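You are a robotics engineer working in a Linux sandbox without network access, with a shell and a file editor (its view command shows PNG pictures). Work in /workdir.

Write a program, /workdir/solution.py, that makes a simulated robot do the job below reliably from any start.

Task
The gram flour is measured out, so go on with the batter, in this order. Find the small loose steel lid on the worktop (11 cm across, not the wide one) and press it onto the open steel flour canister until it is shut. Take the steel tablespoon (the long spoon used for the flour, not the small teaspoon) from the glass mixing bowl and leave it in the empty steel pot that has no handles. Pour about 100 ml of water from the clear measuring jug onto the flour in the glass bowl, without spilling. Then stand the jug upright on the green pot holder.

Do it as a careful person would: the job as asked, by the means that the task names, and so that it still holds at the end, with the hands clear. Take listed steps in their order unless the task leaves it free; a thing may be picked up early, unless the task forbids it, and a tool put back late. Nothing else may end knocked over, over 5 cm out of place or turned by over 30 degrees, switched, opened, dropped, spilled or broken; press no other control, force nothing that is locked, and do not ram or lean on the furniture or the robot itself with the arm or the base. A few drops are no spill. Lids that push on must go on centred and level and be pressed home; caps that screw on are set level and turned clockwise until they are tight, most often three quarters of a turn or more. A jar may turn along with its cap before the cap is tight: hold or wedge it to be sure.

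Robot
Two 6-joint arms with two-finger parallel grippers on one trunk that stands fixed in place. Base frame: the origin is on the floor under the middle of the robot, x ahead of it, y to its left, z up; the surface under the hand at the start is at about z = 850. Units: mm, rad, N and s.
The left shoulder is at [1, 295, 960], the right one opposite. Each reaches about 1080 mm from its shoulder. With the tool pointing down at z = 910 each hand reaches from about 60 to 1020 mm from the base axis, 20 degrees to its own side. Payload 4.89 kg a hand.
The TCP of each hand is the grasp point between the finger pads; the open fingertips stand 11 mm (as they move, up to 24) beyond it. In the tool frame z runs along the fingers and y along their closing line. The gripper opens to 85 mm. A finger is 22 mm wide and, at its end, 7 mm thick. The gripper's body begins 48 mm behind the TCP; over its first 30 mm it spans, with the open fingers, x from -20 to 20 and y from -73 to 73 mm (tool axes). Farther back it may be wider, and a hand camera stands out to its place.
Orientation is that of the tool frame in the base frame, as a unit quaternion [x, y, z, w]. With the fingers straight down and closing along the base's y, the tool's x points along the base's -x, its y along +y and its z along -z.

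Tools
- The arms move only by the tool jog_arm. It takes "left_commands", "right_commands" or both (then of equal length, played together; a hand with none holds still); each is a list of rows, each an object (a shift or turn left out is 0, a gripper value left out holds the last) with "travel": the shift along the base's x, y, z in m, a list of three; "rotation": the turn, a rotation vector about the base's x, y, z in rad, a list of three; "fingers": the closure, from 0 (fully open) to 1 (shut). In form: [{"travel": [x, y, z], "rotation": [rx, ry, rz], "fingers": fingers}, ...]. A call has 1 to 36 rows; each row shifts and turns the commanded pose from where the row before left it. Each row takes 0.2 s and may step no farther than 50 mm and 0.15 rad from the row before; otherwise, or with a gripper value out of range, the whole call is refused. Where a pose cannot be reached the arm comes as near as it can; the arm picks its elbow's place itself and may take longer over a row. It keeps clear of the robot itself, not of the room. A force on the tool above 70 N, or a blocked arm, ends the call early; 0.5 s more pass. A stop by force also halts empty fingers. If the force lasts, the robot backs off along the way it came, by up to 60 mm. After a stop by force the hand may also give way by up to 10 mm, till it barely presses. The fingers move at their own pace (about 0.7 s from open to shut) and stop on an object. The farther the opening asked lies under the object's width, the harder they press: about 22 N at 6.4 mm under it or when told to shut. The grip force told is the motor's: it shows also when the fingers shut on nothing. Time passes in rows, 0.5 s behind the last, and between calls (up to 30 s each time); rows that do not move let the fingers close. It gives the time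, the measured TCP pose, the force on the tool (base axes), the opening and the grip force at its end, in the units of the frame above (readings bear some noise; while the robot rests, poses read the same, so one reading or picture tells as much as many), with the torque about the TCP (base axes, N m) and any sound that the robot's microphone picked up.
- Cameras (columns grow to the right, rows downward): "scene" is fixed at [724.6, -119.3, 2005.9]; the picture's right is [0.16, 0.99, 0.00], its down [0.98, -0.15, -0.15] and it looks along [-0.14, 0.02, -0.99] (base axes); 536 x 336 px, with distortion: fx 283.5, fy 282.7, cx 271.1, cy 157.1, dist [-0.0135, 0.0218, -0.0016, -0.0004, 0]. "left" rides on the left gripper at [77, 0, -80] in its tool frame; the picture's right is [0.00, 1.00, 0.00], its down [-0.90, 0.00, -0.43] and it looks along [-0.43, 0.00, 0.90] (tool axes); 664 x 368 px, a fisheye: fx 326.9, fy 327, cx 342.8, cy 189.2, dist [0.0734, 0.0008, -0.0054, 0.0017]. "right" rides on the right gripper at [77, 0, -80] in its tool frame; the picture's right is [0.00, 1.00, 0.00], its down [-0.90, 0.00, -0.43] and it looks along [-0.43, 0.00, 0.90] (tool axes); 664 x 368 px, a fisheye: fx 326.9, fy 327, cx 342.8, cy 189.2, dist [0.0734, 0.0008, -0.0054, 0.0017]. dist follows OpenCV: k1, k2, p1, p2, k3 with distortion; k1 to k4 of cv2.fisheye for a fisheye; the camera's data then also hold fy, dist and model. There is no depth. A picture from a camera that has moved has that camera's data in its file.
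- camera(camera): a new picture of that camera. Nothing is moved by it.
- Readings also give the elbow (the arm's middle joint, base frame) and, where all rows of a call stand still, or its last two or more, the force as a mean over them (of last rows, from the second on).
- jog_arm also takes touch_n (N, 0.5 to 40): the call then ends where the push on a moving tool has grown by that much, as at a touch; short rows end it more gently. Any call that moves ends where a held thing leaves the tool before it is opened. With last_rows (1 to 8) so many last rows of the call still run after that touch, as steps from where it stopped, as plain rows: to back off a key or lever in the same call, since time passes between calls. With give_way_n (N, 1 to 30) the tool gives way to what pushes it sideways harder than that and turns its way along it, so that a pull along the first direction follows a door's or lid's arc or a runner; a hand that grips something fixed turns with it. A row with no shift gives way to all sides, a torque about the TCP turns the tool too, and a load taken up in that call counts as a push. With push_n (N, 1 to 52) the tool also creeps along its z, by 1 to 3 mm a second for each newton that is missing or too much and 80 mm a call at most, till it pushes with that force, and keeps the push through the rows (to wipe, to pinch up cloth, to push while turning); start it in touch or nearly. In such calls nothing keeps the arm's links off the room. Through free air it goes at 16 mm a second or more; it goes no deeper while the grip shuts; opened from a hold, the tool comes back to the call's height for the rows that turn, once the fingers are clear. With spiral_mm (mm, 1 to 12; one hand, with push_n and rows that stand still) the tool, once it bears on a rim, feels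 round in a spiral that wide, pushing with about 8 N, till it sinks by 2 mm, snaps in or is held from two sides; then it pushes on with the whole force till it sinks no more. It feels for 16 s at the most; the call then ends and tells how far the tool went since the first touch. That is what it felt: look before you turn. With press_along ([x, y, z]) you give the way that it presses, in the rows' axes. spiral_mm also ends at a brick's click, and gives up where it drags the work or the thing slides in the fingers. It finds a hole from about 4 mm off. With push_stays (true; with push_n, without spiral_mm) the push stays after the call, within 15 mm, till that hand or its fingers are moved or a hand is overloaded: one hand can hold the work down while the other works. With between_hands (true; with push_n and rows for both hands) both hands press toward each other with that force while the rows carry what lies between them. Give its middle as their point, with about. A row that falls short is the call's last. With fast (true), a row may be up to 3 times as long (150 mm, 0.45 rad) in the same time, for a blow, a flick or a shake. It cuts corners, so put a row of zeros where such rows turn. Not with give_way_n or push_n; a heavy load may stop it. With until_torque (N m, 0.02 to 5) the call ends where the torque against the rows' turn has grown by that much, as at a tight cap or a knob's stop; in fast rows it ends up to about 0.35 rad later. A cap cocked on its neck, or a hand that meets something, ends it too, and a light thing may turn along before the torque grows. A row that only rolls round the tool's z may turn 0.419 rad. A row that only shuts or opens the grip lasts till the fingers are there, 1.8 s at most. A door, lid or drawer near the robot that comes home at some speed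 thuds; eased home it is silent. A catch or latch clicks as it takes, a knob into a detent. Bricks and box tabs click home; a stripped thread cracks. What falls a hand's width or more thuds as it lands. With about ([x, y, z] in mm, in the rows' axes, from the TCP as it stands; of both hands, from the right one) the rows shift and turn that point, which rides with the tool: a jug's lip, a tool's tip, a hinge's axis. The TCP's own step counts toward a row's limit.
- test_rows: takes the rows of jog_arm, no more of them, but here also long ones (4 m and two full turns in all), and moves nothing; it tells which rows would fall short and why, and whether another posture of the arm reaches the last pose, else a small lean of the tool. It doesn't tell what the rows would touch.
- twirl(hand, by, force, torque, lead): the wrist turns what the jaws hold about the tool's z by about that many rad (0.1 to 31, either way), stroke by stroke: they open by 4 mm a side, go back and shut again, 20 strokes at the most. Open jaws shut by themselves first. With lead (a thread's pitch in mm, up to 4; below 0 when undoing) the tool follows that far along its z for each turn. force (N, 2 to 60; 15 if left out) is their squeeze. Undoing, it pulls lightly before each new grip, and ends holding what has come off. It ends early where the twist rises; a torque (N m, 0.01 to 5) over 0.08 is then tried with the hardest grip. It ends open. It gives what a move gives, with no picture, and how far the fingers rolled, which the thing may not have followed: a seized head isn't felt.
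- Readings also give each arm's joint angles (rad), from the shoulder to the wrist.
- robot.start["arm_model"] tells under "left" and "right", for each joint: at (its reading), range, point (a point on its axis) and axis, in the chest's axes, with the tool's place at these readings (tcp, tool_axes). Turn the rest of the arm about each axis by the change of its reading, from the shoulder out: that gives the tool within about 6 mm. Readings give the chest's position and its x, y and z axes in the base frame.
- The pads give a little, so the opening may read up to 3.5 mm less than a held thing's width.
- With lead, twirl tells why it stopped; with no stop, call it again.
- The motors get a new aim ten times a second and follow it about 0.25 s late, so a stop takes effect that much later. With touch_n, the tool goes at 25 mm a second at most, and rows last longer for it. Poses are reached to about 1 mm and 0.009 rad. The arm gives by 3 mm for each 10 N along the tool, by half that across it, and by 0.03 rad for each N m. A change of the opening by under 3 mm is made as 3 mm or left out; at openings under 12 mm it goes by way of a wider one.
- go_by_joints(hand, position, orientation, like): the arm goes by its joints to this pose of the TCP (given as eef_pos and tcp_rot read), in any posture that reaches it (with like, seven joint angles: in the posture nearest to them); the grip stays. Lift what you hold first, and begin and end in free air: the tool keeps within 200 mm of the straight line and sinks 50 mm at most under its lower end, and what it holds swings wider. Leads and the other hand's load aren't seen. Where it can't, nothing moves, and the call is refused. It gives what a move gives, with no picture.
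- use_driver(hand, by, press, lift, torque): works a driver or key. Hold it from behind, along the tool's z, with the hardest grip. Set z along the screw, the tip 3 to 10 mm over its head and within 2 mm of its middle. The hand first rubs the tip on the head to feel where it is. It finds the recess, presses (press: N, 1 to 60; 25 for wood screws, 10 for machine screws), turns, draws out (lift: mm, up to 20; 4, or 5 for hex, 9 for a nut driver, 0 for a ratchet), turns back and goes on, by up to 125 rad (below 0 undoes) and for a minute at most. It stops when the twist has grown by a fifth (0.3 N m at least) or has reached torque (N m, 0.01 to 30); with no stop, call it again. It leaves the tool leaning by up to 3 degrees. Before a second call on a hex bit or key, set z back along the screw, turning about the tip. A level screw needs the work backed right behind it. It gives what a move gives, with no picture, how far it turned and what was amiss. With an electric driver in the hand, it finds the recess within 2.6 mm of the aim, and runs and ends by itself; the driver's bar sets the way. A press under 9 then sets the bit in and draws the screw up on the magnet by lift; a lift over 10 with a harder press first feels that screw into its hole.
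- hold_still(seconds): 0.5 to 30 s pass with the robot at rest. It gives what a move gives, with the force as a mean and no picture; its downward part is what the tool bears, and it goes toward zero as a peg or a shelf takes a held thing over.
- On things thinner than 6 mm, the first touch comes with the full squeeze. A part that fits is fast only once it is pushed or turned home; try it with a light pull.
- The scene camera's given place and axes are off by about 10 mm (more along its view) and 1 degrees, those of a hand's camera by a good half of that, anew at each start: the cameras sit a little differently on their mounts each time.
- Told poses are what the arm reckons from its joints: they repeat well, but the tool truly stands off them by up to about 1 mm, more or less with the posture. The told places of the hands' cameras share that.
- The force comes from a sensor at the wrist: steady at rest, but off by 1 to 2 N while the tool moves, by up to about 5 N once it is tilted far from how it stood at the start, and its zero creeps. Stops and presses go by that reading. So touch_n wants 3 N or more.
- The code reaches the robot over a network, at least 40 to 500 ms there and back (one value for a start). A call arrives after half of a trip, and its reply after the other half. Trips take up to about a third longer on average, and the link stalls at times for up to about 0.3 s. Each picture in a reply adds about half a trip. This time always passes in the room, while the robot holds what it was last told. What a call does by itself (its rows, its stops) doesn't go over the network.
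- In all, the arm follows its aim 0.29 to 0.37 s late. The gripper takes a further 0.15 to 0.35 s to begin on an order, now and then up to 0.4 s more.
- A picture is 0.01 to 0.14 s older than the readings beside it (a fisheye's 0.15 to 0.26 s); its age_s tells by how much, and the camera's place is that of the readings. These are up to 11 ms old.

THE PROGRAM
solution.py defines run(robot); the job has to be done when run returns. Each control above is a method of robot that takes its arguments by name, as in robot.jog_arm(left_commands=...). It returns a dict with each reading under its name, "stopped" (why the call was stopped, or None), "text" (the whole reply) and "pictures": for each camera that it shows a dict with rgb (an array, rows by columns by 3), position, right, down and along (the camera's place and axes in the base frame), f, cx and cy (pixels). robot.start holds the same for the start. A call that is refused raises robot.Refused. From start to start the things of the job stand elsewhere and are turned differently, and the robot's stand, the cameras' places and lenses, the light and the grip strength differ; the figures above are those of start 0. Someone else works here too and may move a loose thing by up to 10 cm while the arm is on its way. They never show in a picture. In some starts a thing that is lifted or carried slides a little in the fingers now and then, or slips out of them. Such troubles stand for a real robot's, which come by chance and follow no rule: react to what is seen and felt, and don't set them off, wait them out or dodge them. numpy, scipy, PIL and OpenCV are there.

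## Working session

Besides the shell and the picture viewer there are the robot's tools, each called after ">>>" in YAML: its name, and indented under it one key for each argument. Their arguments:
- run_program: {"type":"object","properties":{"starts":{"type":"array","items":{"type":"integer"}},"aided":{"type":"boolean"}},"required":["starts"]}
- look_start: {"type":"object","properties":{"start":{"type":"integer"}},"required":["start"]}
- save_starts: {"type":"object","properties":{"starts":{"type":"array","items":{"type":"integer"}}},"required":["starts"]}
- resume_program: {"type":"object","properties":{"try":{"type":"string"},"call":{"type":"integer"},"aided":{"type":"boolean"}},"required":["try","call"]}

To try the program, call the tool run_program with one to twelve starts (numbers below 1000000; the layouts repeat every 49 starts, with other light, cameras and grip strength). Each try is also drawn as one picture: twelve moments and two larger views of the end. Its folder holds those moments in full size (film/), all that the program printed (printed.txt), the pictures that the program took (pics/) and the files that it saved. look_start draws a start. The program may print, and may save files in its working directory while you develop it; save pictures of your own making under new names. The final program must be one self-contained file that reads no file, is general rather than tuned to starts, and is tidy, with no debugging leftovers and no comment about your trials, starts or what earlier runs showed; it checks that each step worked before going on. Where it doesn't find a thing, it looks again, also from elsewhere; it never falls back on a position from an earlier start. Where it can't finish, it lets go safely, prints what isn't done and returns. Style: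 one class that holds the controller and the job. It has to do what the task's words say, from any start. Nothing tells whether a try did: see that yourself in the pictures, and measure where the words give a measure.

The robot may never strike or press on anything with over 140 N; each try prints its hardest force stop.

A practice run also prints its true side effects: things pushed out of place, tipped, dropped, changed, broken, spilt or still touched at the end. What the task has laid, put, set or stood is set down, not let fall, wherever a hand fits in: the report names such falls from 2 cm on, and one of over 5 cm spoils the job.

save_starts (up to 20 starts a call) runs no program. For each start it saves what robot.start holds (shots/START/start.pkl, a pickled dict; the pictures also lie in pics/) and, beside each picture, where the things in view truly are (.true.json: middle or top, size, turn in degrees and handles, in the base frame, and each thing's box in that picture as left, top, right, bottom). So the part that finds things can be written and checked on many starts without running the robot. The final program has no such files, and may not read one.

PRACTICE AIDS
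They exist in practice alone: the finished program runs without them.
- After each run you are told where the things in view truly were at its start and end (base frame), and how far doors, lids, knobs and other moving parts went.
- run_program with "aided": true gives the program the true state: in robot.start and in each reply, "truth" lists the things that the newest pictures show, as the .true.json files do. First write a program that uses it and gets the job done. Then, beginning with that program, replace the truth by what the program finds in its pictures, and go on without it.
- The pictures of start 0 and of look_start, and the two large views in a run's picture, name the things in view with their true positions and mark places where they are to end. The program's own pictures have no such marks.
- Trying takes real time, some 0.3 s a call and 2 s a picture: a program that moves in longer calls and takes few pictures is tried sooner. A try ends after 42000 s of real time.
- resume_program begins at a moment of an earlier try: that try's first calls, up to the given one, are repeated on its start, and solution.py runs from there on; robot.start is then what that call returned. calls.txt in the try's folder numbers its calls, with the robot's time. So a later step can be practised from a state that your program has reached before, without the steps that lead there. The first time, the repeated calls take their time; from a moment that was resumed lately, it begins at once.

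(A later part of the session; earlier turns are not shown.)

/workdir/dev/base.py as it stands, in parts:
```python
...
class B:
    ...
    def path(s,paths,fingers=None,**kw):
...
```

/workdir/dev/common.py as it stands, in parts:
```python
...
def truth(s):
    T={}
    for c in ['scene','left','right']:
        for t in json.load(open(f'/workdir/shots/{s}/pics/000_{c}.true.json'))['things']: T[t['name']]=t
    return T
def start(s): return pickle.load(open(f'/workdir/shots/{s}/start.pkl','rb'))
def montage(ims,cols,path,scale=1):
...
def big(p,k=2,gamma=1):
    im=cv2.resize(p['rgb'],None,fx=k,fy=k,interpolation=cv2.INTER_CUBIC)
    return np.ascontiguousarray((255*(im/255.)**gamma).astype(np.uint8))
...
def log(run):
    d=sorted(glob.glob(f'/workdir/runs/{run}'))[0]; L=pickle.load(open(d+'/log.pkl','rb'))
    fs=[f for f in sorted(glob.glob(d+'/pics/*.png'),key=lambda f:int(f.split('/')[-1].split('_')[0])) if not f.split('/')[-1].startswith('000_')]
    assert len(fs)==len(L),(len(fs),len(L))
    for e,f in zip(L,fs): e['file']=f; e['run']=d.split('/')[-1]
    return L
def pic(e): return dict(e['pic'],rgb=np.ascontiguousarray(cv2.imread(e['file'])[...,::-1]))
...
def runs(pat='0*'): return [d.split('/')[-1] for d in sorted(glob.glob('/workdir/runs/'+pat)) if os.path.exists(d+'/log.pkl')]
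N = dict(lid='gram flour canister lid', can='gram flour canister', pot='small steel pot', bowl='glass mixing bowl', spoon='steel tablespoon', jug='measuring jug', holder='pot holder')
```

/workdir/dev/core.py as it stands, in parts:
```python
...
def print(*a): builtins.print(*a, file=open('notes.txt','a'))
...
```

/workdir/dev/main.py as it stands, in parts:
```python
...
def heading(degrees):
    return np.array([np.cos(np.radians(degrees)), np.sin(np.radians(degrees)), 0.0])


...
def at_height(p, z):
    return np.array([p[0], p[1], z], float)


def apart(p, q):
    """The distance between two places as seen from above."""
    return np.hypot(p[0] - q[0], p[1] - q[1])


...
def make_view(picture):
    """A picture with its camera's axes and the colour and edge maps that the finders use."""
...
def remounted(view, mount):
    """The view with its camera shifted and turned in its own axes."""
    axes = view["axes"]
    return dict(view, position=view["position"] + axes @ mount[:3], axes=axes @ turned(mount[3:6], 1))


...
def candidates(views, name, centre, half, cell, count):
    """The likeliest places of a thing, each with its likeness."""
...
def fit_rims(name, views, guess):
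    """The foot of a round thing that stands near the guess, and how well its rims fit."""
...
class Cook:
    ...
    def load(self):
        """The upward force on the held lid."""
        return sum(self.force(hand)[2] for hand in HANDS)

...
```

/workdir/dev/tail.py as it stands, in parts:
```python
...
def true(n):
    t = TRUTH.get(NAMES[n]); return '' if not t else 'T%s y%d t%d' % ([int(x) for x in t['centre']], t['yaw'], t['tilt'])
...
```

>>> run_program:
  starts: [486,401,58,500,501,502,503,504,505,506]
  aided: true

```text
start 486: the program ran to its end; ended at 688 s after 324 calls; force stops 0; side effects: none; picture: runs/041_start486/film.png
truly, at the start (base frame, mm): gram flour canister middle [414.0, 106.0, 912.0], turned 163.0 degrees; steel tablespoon middle [868.0, -117.0, 905.0], turned -152.0 degrees; small steel pot middle [361.0, -79.0, 894.0], turned -170.0 degrees; measuring jug middle [716.0, -299.0, 922.0], turned -170.0 degrees; glass mixing bowl middle [902.0, -81.0, 890.0], turned -90.0 degrees; pot holder middle [372.0, -350.0, 856.0], turned 174.0 degrees; gram flour canister lid middle [440.0, 310.0, 859.0], turned -90.0 degrees; ladle middle [600.0, -50.0, 894.0], turned -86.0 degrees; chopped green chilli bowl middle [695.0, 55.0, 868.0], turned -90.0 degrees; chopped onion bowl middle [700.0, 150.0, 868.0], turned -90.0 degrees
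truly, at the end (base frame, mm): gram flour canister middle [411.0, 113.0, 912.0], turned 162.0 degrees; steel tablespoon middle [342.0, -101.0, 904.0], turned -132.0 degrees; small steel pot middle [361.0, -80.0, 894.0], turned -171.0 degrees; measuring jug middle [364.0, -302.0, 932.0], turned 79.0 degrees; glass mixing bowl middle [902.0, -81.0, 890.0], turned -90.0 degrees; pot holder middle [371.0, -350.0, 856.0], turned 175.0 degrees
truly, parts that move: kitchen scale tare button slides from 0 (shut) to 2 (open) mm: -0 at the start, -0 to -0 on the way, -0 at the end; big burner knob turns from 0 (shut) to 170 (open) degrees: 0 at the start, 0 to 0 on the way, 0 at the end; pot cupboard drawer slides from 0 (shut) to 575 (open) mm: 0 at the start, 0 to 0 on the way, 0 at the end
Poured about 101 ml.

start 401: the program ran to its end; ended at 641 s after 321 calls; force stops 0; side effects: none; picture: runs/041_start401/film.png
truly, at the start (base frame, mm): gram flour canister middle [543.0, 161.0, 912.0], turned 148.0 degrees; steel tablespoon middle [968.0, -117.0, 905.0], turned -152.0 degrees; small steel pot middle [498.0, -53.0, 894.0], turned -37.0 degrees; measuring jug middle [855.0, -286.0, 922.0], turned 178.0 degrees; glass mixing bowl middle [1002.0, -81.0, 890.0], turned -90.0 degrees; pot holder middle [505.0, -359.0, 856.0], turned -177.0 degrees; gram flour canister lid middle [540.0, 310.0, 859.0], turned -90.0 degrees; chopped onion bowl middle [800.0, 150.0, 868.0], turned -90.0 degrees; chopped green chilli bowl middle [795.0, 55.0, 868.0], turned -90.0 degrees; spice box lid middle [745.0, 360.0, 857.0], turned -90.0 degrees; teaspoon middle [550.0, 500.0, 857.0], turned -90.0 degrees; ladle middle [700.0, -50.0, 894.0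], turned -86.0 degrees
truly, at the end (base frame, mm): gram flour canister middle [549.0, 162.0, 912.0], turned 147.0 degrees; steel tablespoon middle [476.0, -72.0, 904.0], turned -140.0 degrees; small steel pot middle [498.0, -53.0, 894.0], turned -37.0 degrees; measuring jug middle [514.0, -319.0, 932.0], turned 84.0 degrees; glass mixing bowl middle [1002.0, -81.0, 890.0], turned -90.0 degrees; pot holder middle [504.0, -360.0, 856.0], turned -177.0 degrees
truly, parts that move: kitchen scale tare button slides from 0 (shut) to 2 (open) mm: -0 at the start, -0 to -0 on the way, -0 at the end; top brown cabinet drawer slides from 0 (shut) to 575 (open) mm: 0 at the start, 0 to 0 on the way, 0 at the end; big burner knob turns from 0 (shut) to 170 (open) degrees: 0 at the start, 0 to 0 on the way, 0 at the end; pot cupboard drawer slides from 0 (shut) to 575 (open) mm: 0 at the start, 0 to 0 on the way, 0 at the end
Poured about 103 ml.

start 58: the program ran to its end; ended at 641 s after 321 calls; force stops 0; side effects: none; picture: runs/041_start58/film.png
truly, at the start (base frame, mm): gram flour canister middle [543.0, 161.0, 912.0], turned 148.0 degrees; steel tablespoon middle [968.0, -117.0, 905.0], turned -152.0 degrees; small steel pot middle [498.0, -53.0, 894.0], turned -37.0 degrees; measuring jug middle [855.0, -286.0, 922.0], turned 178.0 degrees; glass mixing bowl middle [1002.0, -81.0, 890.0], turned -90.0 degrees; pot holder middle [505.0, -359.0, 856.0], turned -177.0 degrees; gram flour canister lid middle [540.0, 310.0, 859.0], turned -90.0 degrees; spice box lid middle [745.0, 360.0, 857.0], turned -90.0 degrees; teaspoon middle [550.0, 500.0, 857.0], turned -90.0 degrees; chopped onion bowl middle [800.0, 150.0, 868.0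], turned -90.0 degrees; ladle middle [700.0, -50.0, 894.0], turned -86.0 degrees; chopped green chilli bowl middle [795.0, 55.0, 868.0], turned -90.0 degrees; kitchen scale tare button middle [682.0, 550.0, 869.0], slid to -0.0 (shut 0.0, open 2.0)
truly, at the end (base frame, mm): gram flour canister middle [551.0, 162.0, 912.0], turned 148.0 degrees; steel tablespoon middle [472.0, -72.0, 905.0], turned -140.0 degrees; small steel pot middle [498.0, -53.0, 894.0], turned -37.0 degrees; measuring jug middle [512.0, -312.0, 932.0], turned 82.0 degrees; glass mixing bowl middle [1002.0, -81.0, 890.0], turned -90.0 degrees; pot holder middle [504.0, -359.0, 856.0], turned -177.0 degrees
truly, parts that move: kitchen scale tare button slides from 0 (shut) to 2 (open) mm: -0 at the start, -0 to -0 on the way, -0 at the end; top brown cabinet drawer slides from 0 (shut) to 575 (open) mm: 0 at the start, 0 to 0 on the way, 0 at the end; big burner knob turns from 0 (shut) to 170 (open) degrees: 0 at the start, 0 to 0 on the way, 0 at the end; pot cupboard drawer slides from 0 (shut) to 575 (open) mm: 0 at the start, 0 to 0 on the way, 0 at the end
Poured about 98 ml.

start 500: the program ran to its end; ended at 592 s after 320 calls; force stops 0; side effects: none; picture: runs/041_start500/film.png
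truly, at the start (base frame, mm): gram flour canister middle [498.0, 166.0, 912.0], turned -96.0 degrees; steel tablespoon middle [918.0, -117.0, 905.0], turned -152.0 degrees; small steel pot middle [493.0, -42.0, 894.0], turned 5.0 degrees; measuring jug middle [750.0, -306.0, 922.0], turned 162.0 degrees; glass mixing bowl middle [952.0, -81.0, 890.0], turned -90.0 degrees; pot holder middle [455.0, -289.0, 856.0], turned 27.0 degrees
truly, at the end (base frame, mm): gram flour canister middle [506.0, 170.0, 912.0], turned -92.0 degrees; steel tablespoon middle [472.0, -61.0, 904.0], turned -140.0 degrees; small steel pot middle [493.0, -42.0, 894.0], turned 5.0 degrees; measuring jug middle [467.0, -267.0, 933.0], turned 79.0 degrees; glass mixing bowl middle [952.0, -81.0, 890.0], turned -90.0 degrees; pot holder middle [455.0, -289.0, 856.0], turned 27.0 degrees; gram flour canister lid middle [506.0, 170.0, 970.0], turned -89.0 degrees
truly, parts that move: kitchen scale tare button slides from 0 (shut) to 2 (open) mm: -0 at the start, -0 to -0 on the way, -0 at the end; big burner knob turns from 0 (shut) to 170 (open) degrees: 0 at the start, 0 to 0 on the way, 0 at the end
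Poured about 108 ml.

start 501: the program ran to its end; ended at 697 s after 362 calls; force stops 0; side effects: none; picture: runs/041_start501/film.png
truly, at the start (base frame, mm): gram flour canister middle [447.0, 227.0, 912.0], turned -88.0 degrees; steel tablespoon middle [918.0, -67.0, 905.0], turned -152.0 degrees; small steel pot middle [462.0, 27.0, 894.0], turned 17.0 degrees; measuring jug middle [848.0, -247.0, 922.0], turned -26.0 degrees; glass mixing bowl middle [952.0, -31.0, 890.0], turned -90.0 degrees; pot holder middle [431.0, -284.0, 856.0], turned 119.0 degrees; gram flour canister lid middle [490.0, 360.0, 859.0], turned -90.0 degrees
truly, at the end (base frame, mm): gram flour canister middle [439.0, 232.0, 912.0], turned -90.0 degrees; steel tablespoon middle [445.0, 2.0, 905.0], turned -134.0 degrees; small steel pot middle [461.0, 27.0, 894.0], turned 17.0 degrees; measuring jug middle [437.0, -263.0, 933.0], turned 100.0 degrees; glass mixing bowl middle [952.0, -31.0, 890.0], turned -90.0 degrees; pot holder middle [430.0, -284.0, 856.0], turned 119.0 degrees; gram flour canister lid middle [439.0, 232.0, 970.0], turned -90.0 degrees
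truly, parts that move: kitchen scale tare button slides from 0 (shut) to 2 (open) mm: -0 at the start, -0 to -0 on the way, -0 at the end; big burner knob turns from 0 (shut) to 170 (open) degrees: 0 at the start, 0 to 0 on the way, 0 at the end; pot cupboard drawer slides from 0 (shut) to 575 (open) mm: 0 at the start, 0 to 0 on the way, 0 at the end
Poured about 117 ml.

start 502: the program ran to its end; ended at 417 s after 210 calls; force stops 0; side effects: none; picture: runs/041_start502/film.png
truly, at the start (base frame, mm): gram flour canister middle [340.0, 124.0, 912.0], turned -35.0 degrees; steel tablespoon middle [868.0, -117.0, 905.0], turned -152.0 degrees; small steel pot middle [430.0, -60.0, 894.0], turned -90.0 degrees; measuring jug middle [716.0, -306.0, 922.0], turned -15.0 degrees; glass mixing bowl middle [902.0, -81.0, 890.0], turned -90.0 degrees; pot holder middle [367.0, -268.0, 856.0], turned -11.0 degrees; ladle middle [600.0, -50.0, 894.0], turned -86.0 degrees; gram flour canister lid middle [440.0, 310.0, 859.0], turned -90.0 degrees; chopped onion bowl middle [700.0, 150.0, 868.0], turned -90.0 degrees; spice box lid middle [645.0, 360.0, 857.0], turned -90.0 degrees; chopped coriander bowl middle [705.0, -40.0, 868.0], turned -90.0 degrees; chopped green chilli bowl middle [695.0, 55.0, 868.0], turned -90.0 degrees
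truly, at the end (base frame, mm): gram flour canister middle [337.0, 132.0, 912.0], turned -36.0 degrees; steel tablespoon middle [407.0, -77.0, 904.0], turned -141.0 degrees; small steel pot middle [430.0, -60.0, 894.0], turned -90.0 degrees; measuring jug middle [716.0, -306.0, 922.0], turned -15.0 degrees; glass mixing bowl middle [902.0, -81.0, 890.0], turned -90.0 degrees; pot holder middle [367.0, -268.0, 856.0], turned -11.0 degrees
truly, parts that move: kitchen scale tare button slides from 0 (shut) to 2 (open) mm: -0 at the start, -0 to -0 on the way, -0 at the end; top brown cabinet drawer slides from 0 (shut) to 575 (open) mm: 0 at the start, 0 to 0 on the way, 0 at the end; big burner knob turns from 0 (shut) to 170 (open) degrees: 0 at the start, 0 to 0 on the way, 0 at the end; pot cupboard drawer slides from 0 (shut) to 575 (open) mm: 0 at the start, 0 to 0 on the way, 0 at the end
Stopped: the jug was not found. Not done: pour 100 ml of water onto the flour; stand the jug on the pot holder.

start 503: the program ran to its end; ended at 680 s after 360 calls; force stops 0; side effects: none; picture: runs/041_start503/film.png
truly, at the start (base frame, mm): gram flour canister middle [459.0, 168.0, 912.0], turned 14.0 degrees; steel tablespoon middle [868.0, -117.0, 905.0], turned -152.0 degrees; small steel pot middle [366.0, -34.0, 894.0], turned -114.0 degrees; measuring jug middle [872.0, -268.0, 922.0], turned -4.0 degrees; glass mixing bowl middle [902.0, -81.0, 890.0], turned -90.0 degrees; pot holder middle [399.0, -308.0, 856.0], turned 112.0 degrees; gram flour canister lid middle [440.0, 310.0, 859.0], turned -90.0 degrees; chopped onion bowl middle [700.0, 150.0, 868.0], turned -90.0 degrees; chopped green chilli bowl middle [695.0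, 55.0, 868.0], turned -90.0 degrees; spice box lid middle [645.0, 360.0, 857.0], turned -90.0 degrees; chopped coriander bowl middle [705.0, -40.0, 868.0], turned -90.0 degrees; ladle middle [600.0, -50.0, 894.0], turned -86.0 degrees; coriander powder cup middle [822.0, 313.0, 868.0], turned -90.0 degrees; teaspoon middle [450.0, 500.0, 857.0], turned -90.0 degrees; cumin seed cup middle [803.0, 374.0, 868.0], turned -90.0 degrees
truly, at the end (base frame, mm): gram flour canister middle [469.0, 170.0, 912.0], turned 15.0 degrees; steel tablespoon middle [347.0, -55.0, 904.0], turned -130.0 degrees; small steel pot middle [366.0, -34.0, 894.0], turned -114.0 degrees; measuring jug middle [417.0, -288.0, 933.0], turned 77.0 degrees; glass mixing bowl middle [902.0, -81.0, 890.0], turned -90.0 degrees; pot holder middle [398.0, -306.0, 856.0], turned 112.0 degrees; gram flour canister lid middle [469.0, 170.0, 970.0], turned -93.0 degrees
truly, parts that move: kitchen scale tare button slides from 0 (shut) to 2 (open) mm: -0 at the start, -0 to -0 on the way, -0 at the end; top brown cabinet drawer slides from 0 (shut) to 575 (open) mm: 0 at the start, 0 to 0 on the way, 0 at the end; second brown cabinet drawer slides from 0 (shut) to 575 (open) mm: 0 at the start, 0 to 0 on the way, 0 at the end; big burner knob turns from 0 (shut) to 170 (open) degrees: 0 at the start, 0 to 0 on the way, 0 at the end; pot cupboard drawer slides from 0 (shut) to 575 (open) mm: 0 at the start, 0 to 0 on the way, 0 at the end
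Poured about 106 ml.

start 504: the program ran to its end; ended at 679 s after 323 calls; force stops 0; side effects: none; picture: runs/041_start504/film.png
truly, at the start (base frame, mm): gram flour canister middle [455.0, 128.0, 912.0], turned -100.0 degrees; steel tablespoon middle [968.0, -117.0, 905.0], turned -152.0 degrees; small steel pot middle [530.0, -60.0, 894.0], turned -90.0 degrees; measuring jug middle [815.0, -265.0, 922.0], turned -125.0 degrees; glass mixing bowl middle [1002.0, -81.0, 890.0], turned -90.0 degrees; pot holder middle [486.0, -289.0, 856.0], turned 123.0 degrees; gram flour canister lid middle [540.0, 310.0, 859.0], turned -90.0 degrees; ladle middle [700.0, -50.0, 894.0], turned -86.0 degrees
truly, at the end (base frame, mm): gram flour canister middle [452.0, 138.0, 912.0], turned -104.0 degrees; steel tablespoon middle [508.0, -79.0, 904.0], turned -142.0 degrees; small steel pot middle [530.0, -60.0, 894.0], turned -90.0 degrees; measuring jug middle [495.0, -269.0, 933.0], turned 82.0 degrees; glass mixing bowl middle [1002.0, -81.0, 890.0], turned -90.0 degrees; pot holder middle [485.0, -288.0, 856.0], turned 123.0 degrees; gram flour canister lid middle [452.0, 138.0, 970.0], turned -93.0 degrees
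truly, parts that move: kitchen scale tare button slides from 0 (shut) to 2 (open) mm: -0 at the start, -0 to -0 on the way, -0 at the end; top brown cabinet drawer slides from 0 (shut) to 575 (open) mm: 0 at the start, 0 to 0 on the way, 0 at the end; big burner knob turns from 0 (shut) to 170 (open) degrees: 0 at the start, 0 to 0 on the way, 0 at the end; pot cupboard drawer slides from 0 (shut) to 575 (open) mm: 0 at the start, 0 to 0 on the way, 0 at the end
Poured about 107 ml.

start 505: the program ran to its end; ended at 689 s after 359 calls; force stops 0; side effects: none; picture: runs/041_start505/film.png
truly, at the start (base frame, mm): gram flour canister middle [545.0, 164.0, 912.0], turned 97.0 degrees; steel tablespoon middle [968.0, -117.0, 905.0], turned -152.0 degrees; small steel pot middle [525.0, -35.0, 894.0], turned 100.0 degrees; measuring jug middle [853.0, -292.0, 922.0], turned 0.0 degrees; glass mixing bowl middle [1002.0, -81.0, 890.0], turned -90.0 degrees; pot holder middle [520.0, -277.0, 856.0], turned -9.0 degrees; gram flour canister lid middle [540.0, 310.0, 859.0], turned -90.0 degrees; spice box lid middle [745.0, 360.0, 857.0], turned -90.0 degrees; chopped onion bowl middle [800.0, 150.0, 868.0], turned -90.0 degrees; teaspoon middle [550.0, 500.0, 857.0], turned -90.0 degrees; chopped green chilli bowl middle [795.0, 55.0, 868.0], turned -90.0 degrees; ladle middle [700.0, -50.0, 894.0], turned -86.0 degrees
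truly, at the end (base frame, mm): gram flour canister middle [553.0, 167.0, 912.0], turned 95.0 degrees; steel tablespoon middle [502.0, -53.0, 904.0], turned -140.0 degrees; small steel pot middle [525.0, -35.0, 894.0], turned 101.0 degrees; measuring jug middle [522.0, -271.0, 933.0], turned 77.0 degrees; glass mixing bowl middle [1002.0, -81.0, 890.0], turned -90.0 degrees; pot holder middle [520.0, -277.0, 856.0], turned -9.0 degrees
truly, parts that move: kitchen scale tare button slides from 0 (shut) to 2 (open) mm: -0 at the start, -0 to -0 on the way, -0 at the end; top brown cabinet drawer slides from 0 (shut) to 575 (open) mm: 0 at the start, 0 to 0 on the way, 0 at the end; second brown cabinet drawer slides from 0 (shut) to 575 (open) mm: 0 at the start, 0 to 0 on the way, 0 at the end; big burner knob turns from 0 (shut) to 170 (open) degrees: 0 at the start, 0 to 0 on the way, 0 at the end; pot cupboard drawer slides from 0 (shut) to 575 (open) mm: 0 at the start, 0 to 0 on the way, 0 at the end
Poured about 96 ml.

start 506: the program ran to its end; ended at 756 s after 354 calls; force stops 0; side effects: spilled 12 ml or g; something was spilt; picture: runs/041_start506/film.png
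truly, at the start (base frame, mm): gram flour canister middle [447.0, 164.0, 912.0], turned -122.0 degrees; steel tablespoon middle [968.0, -117.0, 905.0], turned -152.0 degrees; small steel pot middle [450.0, -87.0, 894.0], turned -165.0 degrees; measuring jug middle [815.0, -265.0, 922.0], turned -125.0 degrees; glass mixing bowl middle [1002.0, -81.0, 890.0], turned -90.0 degrees; pot holder middle [481.0, -292.0, 856.0], turned -90.0 degrees; gram flour canister lid middle [540.0, 310.0, 859.0], turned -90.0 degrees
truly, at the end (base frame, mm): gram flour canister middle [442.0, 171.0, 912.0], turned -120.0 degrees; steel tablespoon middle [428.0, -105.0, 904.0], turned -140.0 degrees; small steel pot middle [450.0, -87.0, 894.0], turned -165.0 degrees; measuring jug middle [478.0, -282.0, 933.0], turned 78.0 degrees; glass mixing bowl middle [1002.0, -81.0, 890.0], turned -90.0 degrees; pot holder middle [481.0, -292.0, 856.0], turned -90.0 degrees; gram flour canister lid middle [442.0, 171.0, 970.0], turned -91.0 degrees
truly, parts that move: kitchen scale tare button slides from 0 (shut) to 2 (open) mm: -0 at the start, -0 to -0 on the way, -0 at the end; top brown cabinet drawer slides from 0 (shut) to 575 (open) mm: 0 at the start, 0 to 0 on the way, 0 at the end; big burner knob turns from 0 (shut) to 170 (open) degrees: 0 at the start, 0 to 0 on the way, 0 at the end; pot cupboard drawer slides from 0 (shut) to 575 (open) mm: 0 at the start, 0 to 0 on the way, 0 at the end
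Poured about 101 ml.
```

```bash
cd /workdir/runs; grep -E "FAKE|jug|survey" 041_start502/notes.txt | cut -c1-150 | tail -40; echo; grep -E "FAKE|jug|pour|STOP|touch|TEXT|SHORT|bowl|holder" 041_start506/notes.txt | sed -n '/FAKE bowl/,$p' | cut -c1-170
```

```text
    2 > survey #0 (420) = None   
   71 FAKE lid [40.7 74.9  0. ]
  144 FAKE canister [ 17.3 -32.2   0. ]
  281 FAKE pot [-26.6  58.9   0. ]
  335 FAKE bowl [ 14.7 -46.    0. ]
  340   spot #52 (jug) = None T[716, -306, 922] y-15 t0  
  344   spot #53 (jug) = None T[716, -306, 922] y-15 t0  
  348   spot #54 (jug) = None T[716, -306, 922] y-15 t0  
  353 > survey #55 (420) = None   
  358   spot #56 (jug) = None T[716, -306, 922] y-15 t0  
  361   spot #57 (jug) = None T[716, -306, 922] y-15 t0  
  364   spot #58 (jug) = None T[716, -306, 922] y-15 t0  
  367   spot #59 (jug) = None T[716, -306, 922] y-15 t0  
  371   spot #60 (jug) = None T[716, -306, 922] y-15 t0  
  377 > survey #61 (520) = None   
  382   spot #62 (jug) = None T[716, -306, 922] y-15 t0  
  385   spot #63 (jug) = None T[716, -306, 922] y-15 t0  
  389   spot #64 (jug) = None T[716, -306, 922] y-15 t0  
  392   spot #65 (jug) = [700.6 202.8 850. ] T[716, -306, 922] y-15 t0  
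  395   spot #66 (jug) = None T[716, -306, 922] y-15 t0  
  398   spot #67 (jug) = None T[716, -306, 922] y-15 t0  
  402   spot #68 (jug) = [ 421.8 -117.9  850. ] T[716, -306, 922] y-15 t0  
  405   spot #69 (jug) = [426.3 -86.2 850. ] T[716, -306, 922] y-15 t0  
  408   spot #70 (jug) = [432.  -84.5 850. ] T[716, -306, 922] y-15 t0  
  410   spot #71 (jug) = [422.3 -86.8 850. ] T[716, -306, 922] y-15 t0  
  412   spot #72 (jug) = [431.  -83.4 850. ] T[716, -306, 922] y-15 t0  

  331 FAKE bowl [-36.8 -56.8   0. ]
  334   spot #52 (jug) = [ 823.1 -253.1  850. ] T[815, -265, 922] y-125 t0  
  337   spot #53 (jug) = [ 823.2 -252.8  850. ] T[815, -265, 922] y-125 t0  
  344   fit_jug #56  = ([ 823.5 -253.3  849.8] 56.96 0.77) T[815, -265, 922] y-125 t0  
  344   water_in_jug #56  = 359.57   
  344 FAKE jug [54.6 53.3  0. ]
  354   fit_jug #57  = ([ 877.6 -198.5  850.1] 58.71 0.17) T[815, -265, 922] y-125 t0  
  356 > take_jug #57  = False T[815, -265, 922] y-125 t0 w37.2 
  356 > shift_jug #57 ([ 813.5 -328.5  850. ]) = None T[815, -265, 922] y-125 t0 w37.2 
  360   spot #58 (jug) = [ 823.4 -253.3  850. ] T[815, -265, 922] y-125 t0  
  363   spot #59 (jug) = [ 823.7 -252.8  850. ] T[815, -265, 922] y-125 t0  
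  370   fit_jug #62  = ([ 823.7 -253.3  849.6] 57.02 0.77) T[815, -265, 922] y-125 t0  
  370   water_in_jug #62  = 357.28   
  378   fit_jug #63  = ([ 821.7 -253.1  849.8] 54.95 0.78) T[815, -265, 922] y-125 t0  
  385 > take_jug #63  = True T[815, -265, 923] y-125 t0 w5.2 
  401 touch pour_water/shift_jug/touch_down  z 1320.4 960.9 w5.2
  405 touch pour_water/shift_jug/touch_down  z 1320.4 960.9 w5.2
  411 > shift_jug #63 ([ 813.5 -328.5  850. ]) = None T[817, -314, 922] y78 t0 w38.0 
  416   spot #64 (jug) = [ 813.8 -328.2  850. ] T[817, -314, 922] y78 t0  
  418   spot #65 (jug) = [ 813.8 -328.6  850. ] T[817, -314, 922] y78 t0  
  425   fit_jug #68  = ([ 814.1 -328.3  849.2] 257.13 0.76) T[817, -314, 922] y78 t0  
  425   water_in_jug #68  = 356.31   
  432   fit_jug #69  = ([ 815.5 -327.9  849.4] -101.45 0.67) T[817, -314, 922] y78 t0  
  439 > take_jug #69  = True T[815, -313, 923] y76 t2 w8.0 
  444 STOP pour_water/pour/carry_jug/carry/carry_along stopped in row 10 (right hand): the held thing left the tool;  z 1320.4 1088.6 w0.0
  450 > pour #69 ([ 963.5 -138.5  850. ] 64.69) = False T[833, -201, 922] y87 t0 w32.0 
  452   spot #70 (bowl) = [998.8 -82.6 850. ] T[1002, -81, 890] y-90 t0  
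  455   spot #71 (bowl) = [1000.3  -81.6  850. ] T[1002, -81, 890] y-90 t0  
  458   spot #72 (jug) = [ 831.3 -216.6  850. ] T[833, -201, 922] y87 t0  
  461   spot #73 (jug) = [ 832.3 -215.9  850. ] T[833, -201, 922] y87 t0  
  468   fit_jug #76  = ([ 832.5 -216.2  850. ] 266.58 0.69) T[833, -201, 922] y87 t0  
  468   water_in_jug #76  = 346.33   
  475   fit_jug #77  = ([ 831.1 -215.2  850. ] -93.41 0.71) T[833, -201, 922] y87 t0  
  482 > take_jug #77  = True T[832, -201, 923] y87 t1 w5.2 
  487 touch pour_water/shift_jug/touch_down  z 1320.3 960.9 w5.2
  490 touch pour_water/shift_jug/touch_down  z 1320.3 960.8 w5.2
  497 > shift_jug #77 ([ 850.3 -271.6  850. ]) = None T[853, -257, 922] y80 t0 w38.0 
  501   spot #78 (jug) = [ 850.3 -271.3  850. ] T[853, -257, 922] y80 t0  
  504   spot #79 (jug) = [ 850.2 -271.1  850. ] T[853, -257, 922] y80 t0  
  511   fit_jug #82  = ([ 850.6 -272.1  849.3] 260.07 0.73) T[853, -257, 922] y80 t0  
  511   water_in_jug #82  = 345.54   
  518   fit_jug #83  = ([ 851.8 -271.8  849.4] -98.30 0.70) T[853, -257, 922] y80 t0  
  525 > take_jug #83  = True T[850, -257, 923] y78 t2 w8.0 
  568 touch pour_water/pour/touch_down  z 1320.3 971.6 w7.2
  572 touch pour_water/pour/touch_down  z 1320.3 971.6 w7.2
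  578 > pour #84 ([1000.3  -81.6  850. ] 64.69) = False T[858, -255, 922] y80 t0 w32.8 
  581   spot #85 (bowl) = [1000.4  -81.6  850. ] T[1002, -81, 890] y-90 t0  
  583   spot #86 (bowl) = [1000.   -81.5  850. ] T[1002, -81, 890] y-90 t0  
  587   spot #87 (jug) = [ 853.5 -269.9  850. ] T[858, -255, 922] y80 t0  
  589   spot #88 (jug) = [ 855.1 -269.   850. ] T[858, -255, 922] y80 t0  
  597   fit_jug #91  = ([ 854.8 -269.9  849.8] 258.83 0.73) T[858, -255, 922] y80 t0  
  597   water_in_jug #91  = 273.42   
  604   fit_jug #92  = ([ 852.8 -269.3  850.2] -100.23 0.66) T[858, -255, 922] y80 t0  
  611 > take_jug #92  = True T[855, -256, 923] y77 t2 w8.0 
  654 touch pour_water/pour/touch_down  z 1320.3 969.4 w7.2
  658 touch pour_water/pour/touch_down  z 1320.3 969.5 w7.2
  664 > pour #93 ([1000.   -81.5  850. ] 64.69) = False T[861, -254, 922] y78 t0 w32.0 
  667   spot #94 (bowl) = [1000.3  -82.   850. ] T[1002, -81, 890] y-90 t0  
  669   spot #95 (bowl) = [1000.   -81.8  850. ] T[1002, -81, 890] y-90 t0  
  673   spot #96 (jug) = [ 858.5 -268.4  850. ] T[861, -254, 922] y78 t0  
  675   spot #97 (jug) = [ 857.4 -268.4  850. ] T[861, -254, 922] y78 t0  
  682   fit_jug #100  = ([ 858.2 -268.5  850.3] 257.79 0.76) T[861, -254, 922] y78 t0  
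  682   water_in_jug #100  = 259.00   
  687   spot #101 (pot holder) = [ 468.5 -293.   850. ] T[481, -292, 856] y-90 t0  
  689   spot #102 (pot holder) = [ 468.5 -293.   850. ] T[481, -292, 856] y-90 t0  
  689 FAKE pot holder [ 66.2 -31.6   0. ]
  698   fit_jug #103  = ([ 857.1 -267.5  850.1] -101.08 0.75) T[861, -254, 922] y78 t0  
  705 > take_jug #103  = True T[860, -254, 923] y78 t0 w5.2 
  721   spot #104 (pot holder) = [ 474.7 -297.1  850. ] T[481, -292, 856] y-90 t0  
  741 > shift_jug #104 ([ 534.7 -324.6  862. ]) = None T[478, -282, 933] y78 t1 w38.0 
  746   spot #105 (pot holder) = [ 467.2 -293.4  850. ] T[481, -292, 856] y-90 t0  
  748   spot #106 (pot holder) = [ 465.9 -292.1  850. ] T[481, -292, 856] y-90 t0  
  750   spot #107 (jug) = [ 473.8 -295.5  862. ] T[478, -282, 933] y78 t1  
  753   spot #108 (jug) = [ 474.  -295.5  862. ] T[478, -282, 933] y78 t1  
```

```bash
cd /workdir/runs/041_start506; awk '$1>=378 && $1<=580' held.txt | cut -c1-170; grep -nE " (43[5-9]|44[0-9])\.[0-9] s" calls.txt
```

```text
  385 pour_water/shift_jug/take_jug/grip [ 776.1 -222.9  961. ] w 5.2 F [ 0.  -0.6  0.9] T [0.16, 0.09, 0.04]
  387 er/shift_jug/carry_jug/carry/carry_along [ 776.4 -223.1  988.6] w 5.2 F [-0.7  0.2 -4.8] T [0.12, 0.13, 0.01]
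  401 pour_water/shift_jug/carry_along [ 868.8 -338.8  989. ] w 5.2 F [ 0.1  0.2 -5.2] T [-0.1, -0.24, 0.01]
  405 pour_water/shift_jug/touch_down [ 868.8 -338.3  960.9] w 5.2 F [ 0.   0.2 -2.8] T [-0.04, -0.21, 0.02]
  406 pour_water/shift_jug/touch_down [ 868.8 -338.   960.9] w 5.2 F [-0.4  0.4 -2.3] T [-0.07, -0.29, 0.02]
  439 pour_water/pour/take_jug/grip [ 799.6 -273.8  967.5] w 8.0 F [-2.6 -0.3  2.1] T [0.37, -0.14, 0.07]
  444 r_water/pour/carry_jug/carry/carry_along [ 799.9 -274.4 1082.1] w 8.0 F [-2.2 -1.  -4.8] T [0.41, -0.22, 0.08]
  482 pour_water/shift_jug/take_jug/grip [ 775.8 -212.3  961.1] w 5.2 F [-0.3 -0.2  0.8] T [0.03, -0.01, 0.03]
  484 er/shift_jug/carry_jug/carry/carry_along [ 776.3 -212.3  989. ] w 5.2 F [-0.5 -0.2 -4.8] T [0.03, 0.2, 0.01]
  487 pour_water/shift_jug/carry_along [ 794.8 -261.7  989. ] w 5.2 F [-1.5  0.  -4.4] T [0.03, 0.07, 0.02]
  490 pour_water/shift_jug/touch_down [ 794.8 -262.   960.9] w 5.2 F [-1.4  0.5 -1.4] T [-0.01, 0.01, 0.03]
  492 pour_water/shift_jug/touch_down [ 794.6 -262.   960.8] w 5.2 F [-1.6 -0.1 -1.3] T [0.03, 0.1, 0.01]
  525 pour_water/pour/take_jug/grip [ 833.8 -218.1  967.3] w 8.0 F [-2.  -0.5  2.8] T [0.21, -0.16, 0.03]
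  529 r_water/pour/carry_jug/carry/carry_along [ 833.9 -218.2 1081.7] w 8.0 F [-1.9 -0.3 -4.6] T [0.32, -0.17, 0.04]
  536 r_water/pour/carry_jug/carry/carry_along [ 928.2   53.7 1110.8] w 7.2 F [-2.4 -0.1 -4.9] T [0.15, -0.13, -0.11]
  539 r_water/pour/carry_jug/carry/carry_along [ 962.    45.6 1088.5] w 7.2 F [-2.8  0.6 -4.3] T [-0.03, -0.05, -0.25]
  542 r_water/pour/carry_jug/carry/carry_along [ 984.3   35.1 1072.4] w 7.2 F [-2.5  0.7 -4.6] T [-0.04, 0.01, -0.25]
  553 pour_water/pour/carry_along [ 981.8   13.  1071.7] w 7.2 F [-1.9  1.6 -4. ] T [-0.08, 0.11, -0.31]
  555 pour_water/pour/carry/carry_along [ 985.2   35.  1073.5] w 7.2 F [-2.6  0.7 -3.3] T [-0.09, 0.02, -0.26]
  557 pour_water/pour/carry/carry_along [ 962.6   45.9 1088.3] w 7.2 F [-2.   0.1 -4. ] T [0.06, -0.04, -0.14]
  559 pour_water/pour/carry/carry_along [ 928.6   53.9 1111.4] w 7.2 F [-2.4  0.5 -4. ] T [0.07, -0.1, -0.16]
  566 pour_water/pour/carry/carry_along [ 834.8 -218.  1081.4] w 7.2 F [-2.4  0.3 -3.9] T [0.2, -0.21, 0.0]
  568 pour_water/pour/carry/carry_along [ 834.3 -217.9 1012.2] w 7.2 F [-2.8 -0.2 -3.3] T [0.24, -0.22, 0.03]
  572 pour_water/pour/touch_down [ 834.6 -218.   971.6] w 7.2 F [-2.   0.3 -2.6] T [0.18, -0.18, 0.01]
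  574 pour_water/pour/touch_down [ 834.3 -217.9  971.6] w 7.2 F [-2.5  0.1 -2. ] T [0.19, -0.25, 0.02]
216:216 437.2 s jog_arm
217:217 439.4 s jog_arm
218:218 443.7 s jog_arm
219:219 446.6 s jog_arm
220:220 448.8 s jog_arm
```

View /workdir/runs/041_start506/film.png

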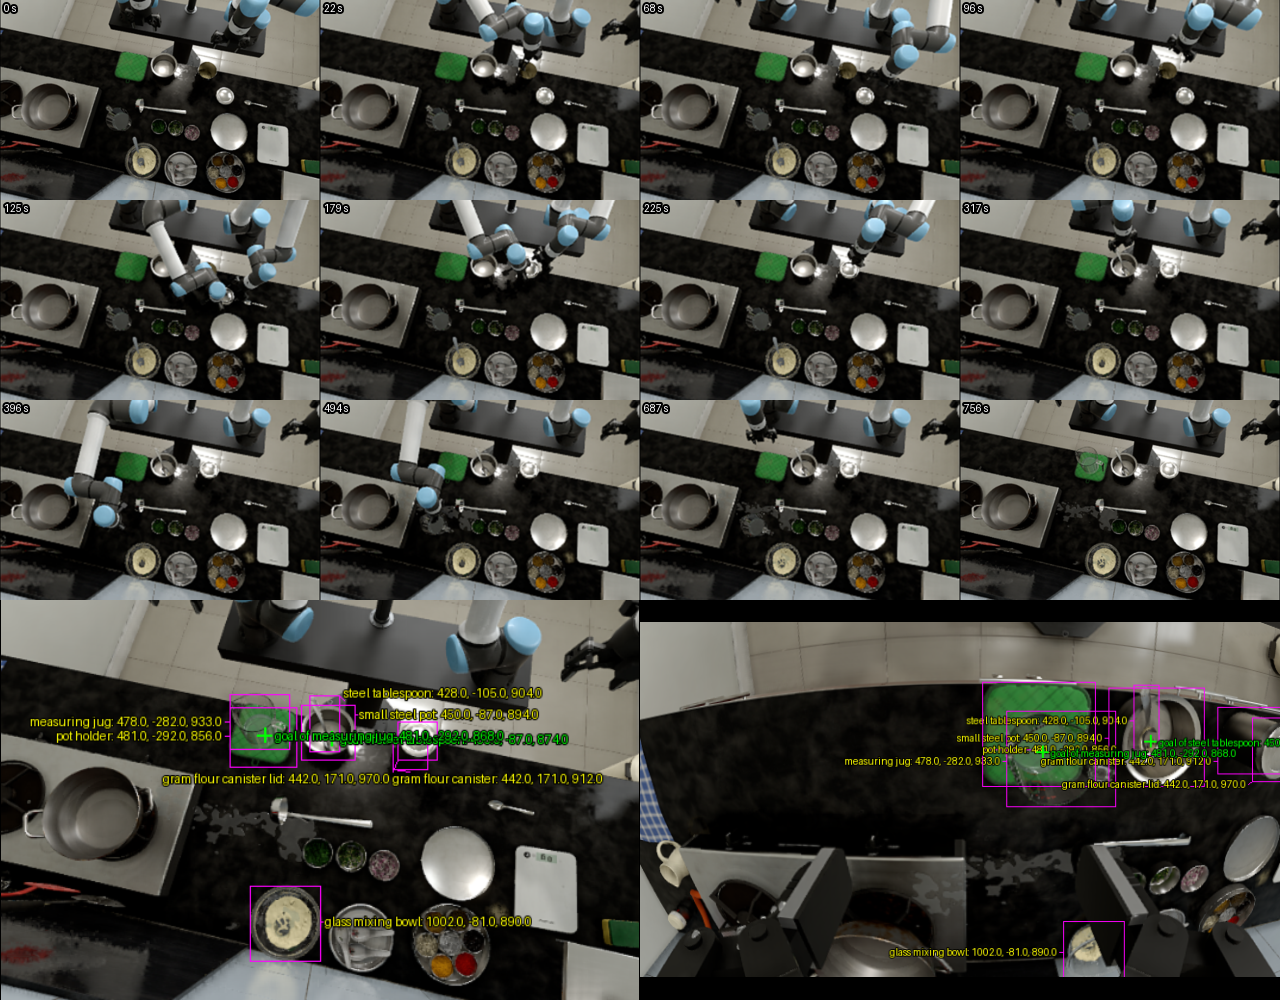

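```bash
cd /workdir/dev; cat > w4.py <<'EOF'
from common import *
import main as m
L=log('041_start502')
V=lambda e: m.remounted(m.make_view(pic(e)),e['mount'])
for i in (0,55,61):
    print(i,L[i]['cam'],[(round(float(s),2),p[:2].astype(int).tolist()) for s,p in m.candidates([V(L[i])],'jug',(680,30,850),480,3.0,9)], 'true %.2f'%m.candidates([V(L[i])],'jug',(703,-302,850),21,3.0,1)[0][0])
for i in (52,53,54,56,57,58,59,60):
    v=V(L[i]); p=L[i]['pic']; s,c=m.candidates([v],'jug',np.array([703,-302,850.]),30,1.25,1)[0]
    print(i,p['position'].astype(int),round(float(s),2),c,round(m.fit_rims('jug',[v],c)[1],2))
montage([big(pic(L[0]),1.24,0.7),big(pic(L[55]),1.24,0.7),pic(L[52])['rgb'],pic(L[53])['rgb']],2,'/tmp/a.png')
EOF
sed -i 's/interpolation=cv2.INTER_CUBIC)\n    return np.asc/&/' common.py; python3 w4.py
```

```text
0 scene [(0.82, [446, 288]), (0.8, [704, -63]), (0.8, [374, 120]), (0.79, [701, 123]), (0.64, [698, 33]), (0.59, [833, 297]), (0.54, [413, 471]), (0.52, [698, -333]), (0.49, [884, -75])] true 0.50
55 scene [(0.78, [701, 123]), (0.76, [704, -63]), (0.62, [695, 33]), (0.59, [884, -75]), (0.58, [833, 297]), (0.52, [695, -330]), (0.51, [416, -255]), (0.5, [410, 471]), (0.44, [323, 99])] true 0.51
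61 scene [(0.79, [701, 123]), (0.78, [704, -63]), (0.6, [884, -75]), (0.6, [833, 297]), (0.6, [698, 33]), (0.54, [416, -255]), (0.51, [695, -330]), (0.47, [404, -342]), (0.43, [320, 102])] true 0.50
52 [ 385  180 1268] 0.0 [ 673. -332.  850.] 0.0
53 [ 578 -132 1259] 0.67 [ 703.   -300.75  850.  ] 0.7
54 [ 590   30 1260] 0.14 [ 703. -272.  850.] 0.11
56 [ 541  121 1252] 0.19 [ 701.75 -302.    850.  ] 0.54
57 [ 563  -35 1260] 0.57 [ 701.75 -300.75  850.  ] 0.71
58 [ 551   44 1259] 0.34 [ 703. -302.  850.] 0.79
59 [ 701  -18 1234] 0.5 [ 703.   -300.75  850.  ] 0.69
60 [ 571  238 1161] 0.0 [ 673. -332.  850.] 0.0
```

View /tmp/a.png

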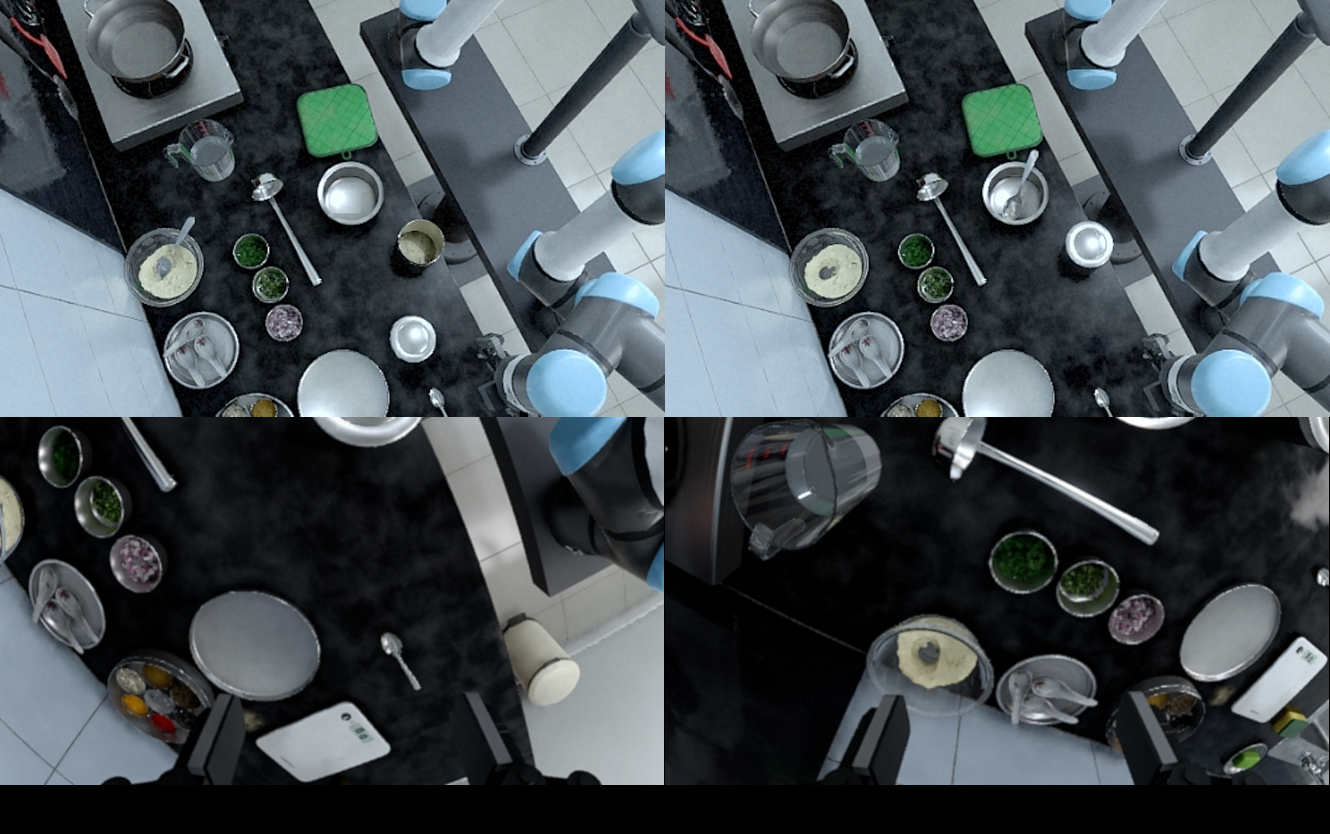

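>>> save_starts:
  starts: [1000,1001,1002,1003,1004,1005,1006,1007,1008,1009,1010,1011,1012,1013,1014,1015,1016,1017,1018,1019]

```text
shots/1000: start.pkl, pics/000_scene.true.json, pics/000_right.true.json, pics/000_left.true.json
shots/1001: start.pkl, pics/000_scene.true.json, pics/000_right.true.json, pics/000_left.true.json
shots/1002: start.pkl, pics/000_scene.true.json, pics/000_right.true.json, pics/000_left.true.json
shots/1003: start.pkl, pics/000_scene.true.json, pics/000_right.true.json, pics/000_left.true.json
shots/1004: start.pkl, pics/000_scene.true.json, pics/000_right.true.json, pics/000_left.true.json
shots/1005: start.pkl, pics/000_scene.true.json, pics/000_right.true.json, pics/000_left.true.json
shots/1006: start.pkl, pics/000_scene.true.json, pics/000_right.true.json, pics/000_left.true.json
shots/1007: start.pkl, pics/000_scene.true.json, pics/000_right.true.json, pics/000_left.true.json
shots/1008: start.pkl, pics/000_scene.true.json, pics/000_right.true.json, pics/000_left.true.json
shots/1009: start.pkl, pics/000_scene.true.json, pics/000_right.true.json, pics/000_left.true.json
shots/1010: start.pkl, pics/000_scene.true.json, pics/000_right.true.json, pics/000_left.true.json
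shots/1011: start.pkl, pics/000_scene.true.json, pics/000_right.true.json, pics/000_left.true.json
shots/1012: start.pkl, pics/000_scene.true.json, pics/000_right.true.json, pics/000_left.true.json
shots/1013: start.pkl, pics/000_scene.true.json, pics/000_right.true.json, pics/000_left.true.json
shots/1014: start.pkl, pics/000_scene.true.json, pics/000_right.true.json, pics/000_left.true.json
shots/1015: start.pkl, pics/000_scene.true.json, pics/000_right.true.json, pics/000_left.true.json
shots/1016: start.pkl, pics/000_scene.true.json, pics/000_right.true.json, pics/000_left.true.json
shots/1017: start.pkl, pics/000_scene.true.json, pics/000_right.true.json, pics/000_left.true.json
shots/1018: start.pkl, pics/000_scene.true.json, pics/000_right.true.json, pics/000_left.true.json
shots/1019: start.pkl, pics/000_scene.true.json, pics/000_right.true.json, pics/000_left.true.json
```

```bash
cd /workdir/dev; ls /workdir/shots | wc -l
```

```text
72
```

```bash
cd /workdir/dev; cat > w5.py <<'EOF'
# rank of the true place among the scene camera's candidates
import sys; sys.path.insert(0,'/workdir/dev')
from common import *
import main as m
from multiprocessing import Pool
cv2.setNumThreads(1)
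NM={'lid':N['lid'],'canister':N['can'],'pot':N['pot'],'bowl':N['bowl'],'jug':N['jug'],'pot holder':N['holder']}
def items():
    out=[('s',int(d.split('/')[-1])) for d in glob.glob('/workdir/shots/[0-9]*')]
    seen=set()
    for r in runs('0[234]*'):
        s=int(r.split('start')[1])
        if r[:3] in ('023','029','030','033','038','040','041') and s not in seen: seen.add(s); out.append(('r',r))
    return out
def get(it):
    if it[0]=='s':
        T={t['name']:t for t in json.load(open(f'/workdir/shots/{it[1]}/pics/000_scene.true.json'))['things']}
        return start(it[1])['pictures']['scene'],T
    L=log(it[1]); return pic(L[0]),truth(int(it[1].split('start')[1])%49)
def foot(n,t):
    c=np.array(t['centre'],float)
    if n=='jug': c=c-13*m.heading(t['yaw'])
    return m.at_height(c,850)
def one(it):
    try: p,T=get(it)
    except Exception as e: return []
    v=m.make_view(p); out=[]
    for n,t in NM.items():
        if t not in T: continue
        g=foot(n,T[t]); C=m.candidates([v],n,(680,30,850),480,3.0,20)
        k=next((i for i,c in enumerate(C) if m.apart(c[1],g)<75),99)
        out.append((n,it,k,C[k][0] if k<99 else 0,max(c[0] for c in C if m.apart(c[1],g)>=75)))
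    return out
if __name__=='__main__':
    R=sum(Pool().map(one,items()),[])
    for n in NM:
        for kind in 'rs':
            S=[x for x in R if x[0]==n and x[1][0]==kind]
            print(n,kind,len(S),np.bincount([min(x[2],9) for x in S]),' '.join('%s:%d(%.2f/%.2f)'%(str(x[1][1]).split('start')[-1],*x[2:]) for x in sorted(S,key=lambda x:-x[2])[:5] if x[2]))
EOF
python3 w5.py
```

```text
lid r 66 [65  0  0  0  0  0  0  0  0  1] 31:9(0.69/1.07)
lid s 69 [66  2  1] 24:2(1.08/1.46) 33:1(0.85/1.14) 1015:1(0.95/1.33)
canister r 67 [66  1] 31:1(0.70/0.72)
canister s 72 [71  0  1] 24:2(0.46/0.66)
pot r 67 [65  2] 31:1(1.25/2.18) 61:1(1.66/2.00)
pot s 72 [66  6] 33:1(1.89/1.93) 1002:1(1.41/1.60) 1012:1(1.15/1.24) 19:1(1.45/1.73) 44:1(1.44/1.52)
bowl r 67 [67] 
bowl s 72 [72] 
jug r 67 [64  0  1  0  0  0  0  1  0  1] 61:99(0.00/1.14) 502:7(0.52/0.82) 468:2(0.70/0.92)
jug s 72 [69  1  0  0  0  0  0  0  0  2] 1008:99(0.00/0.92) 1014:9(0.40/0.86) 48:1(0.97/0.98)
pot holder r 67 [66  1] 26:1(0.43/0.44)
pot holder s 72 [72] 
```

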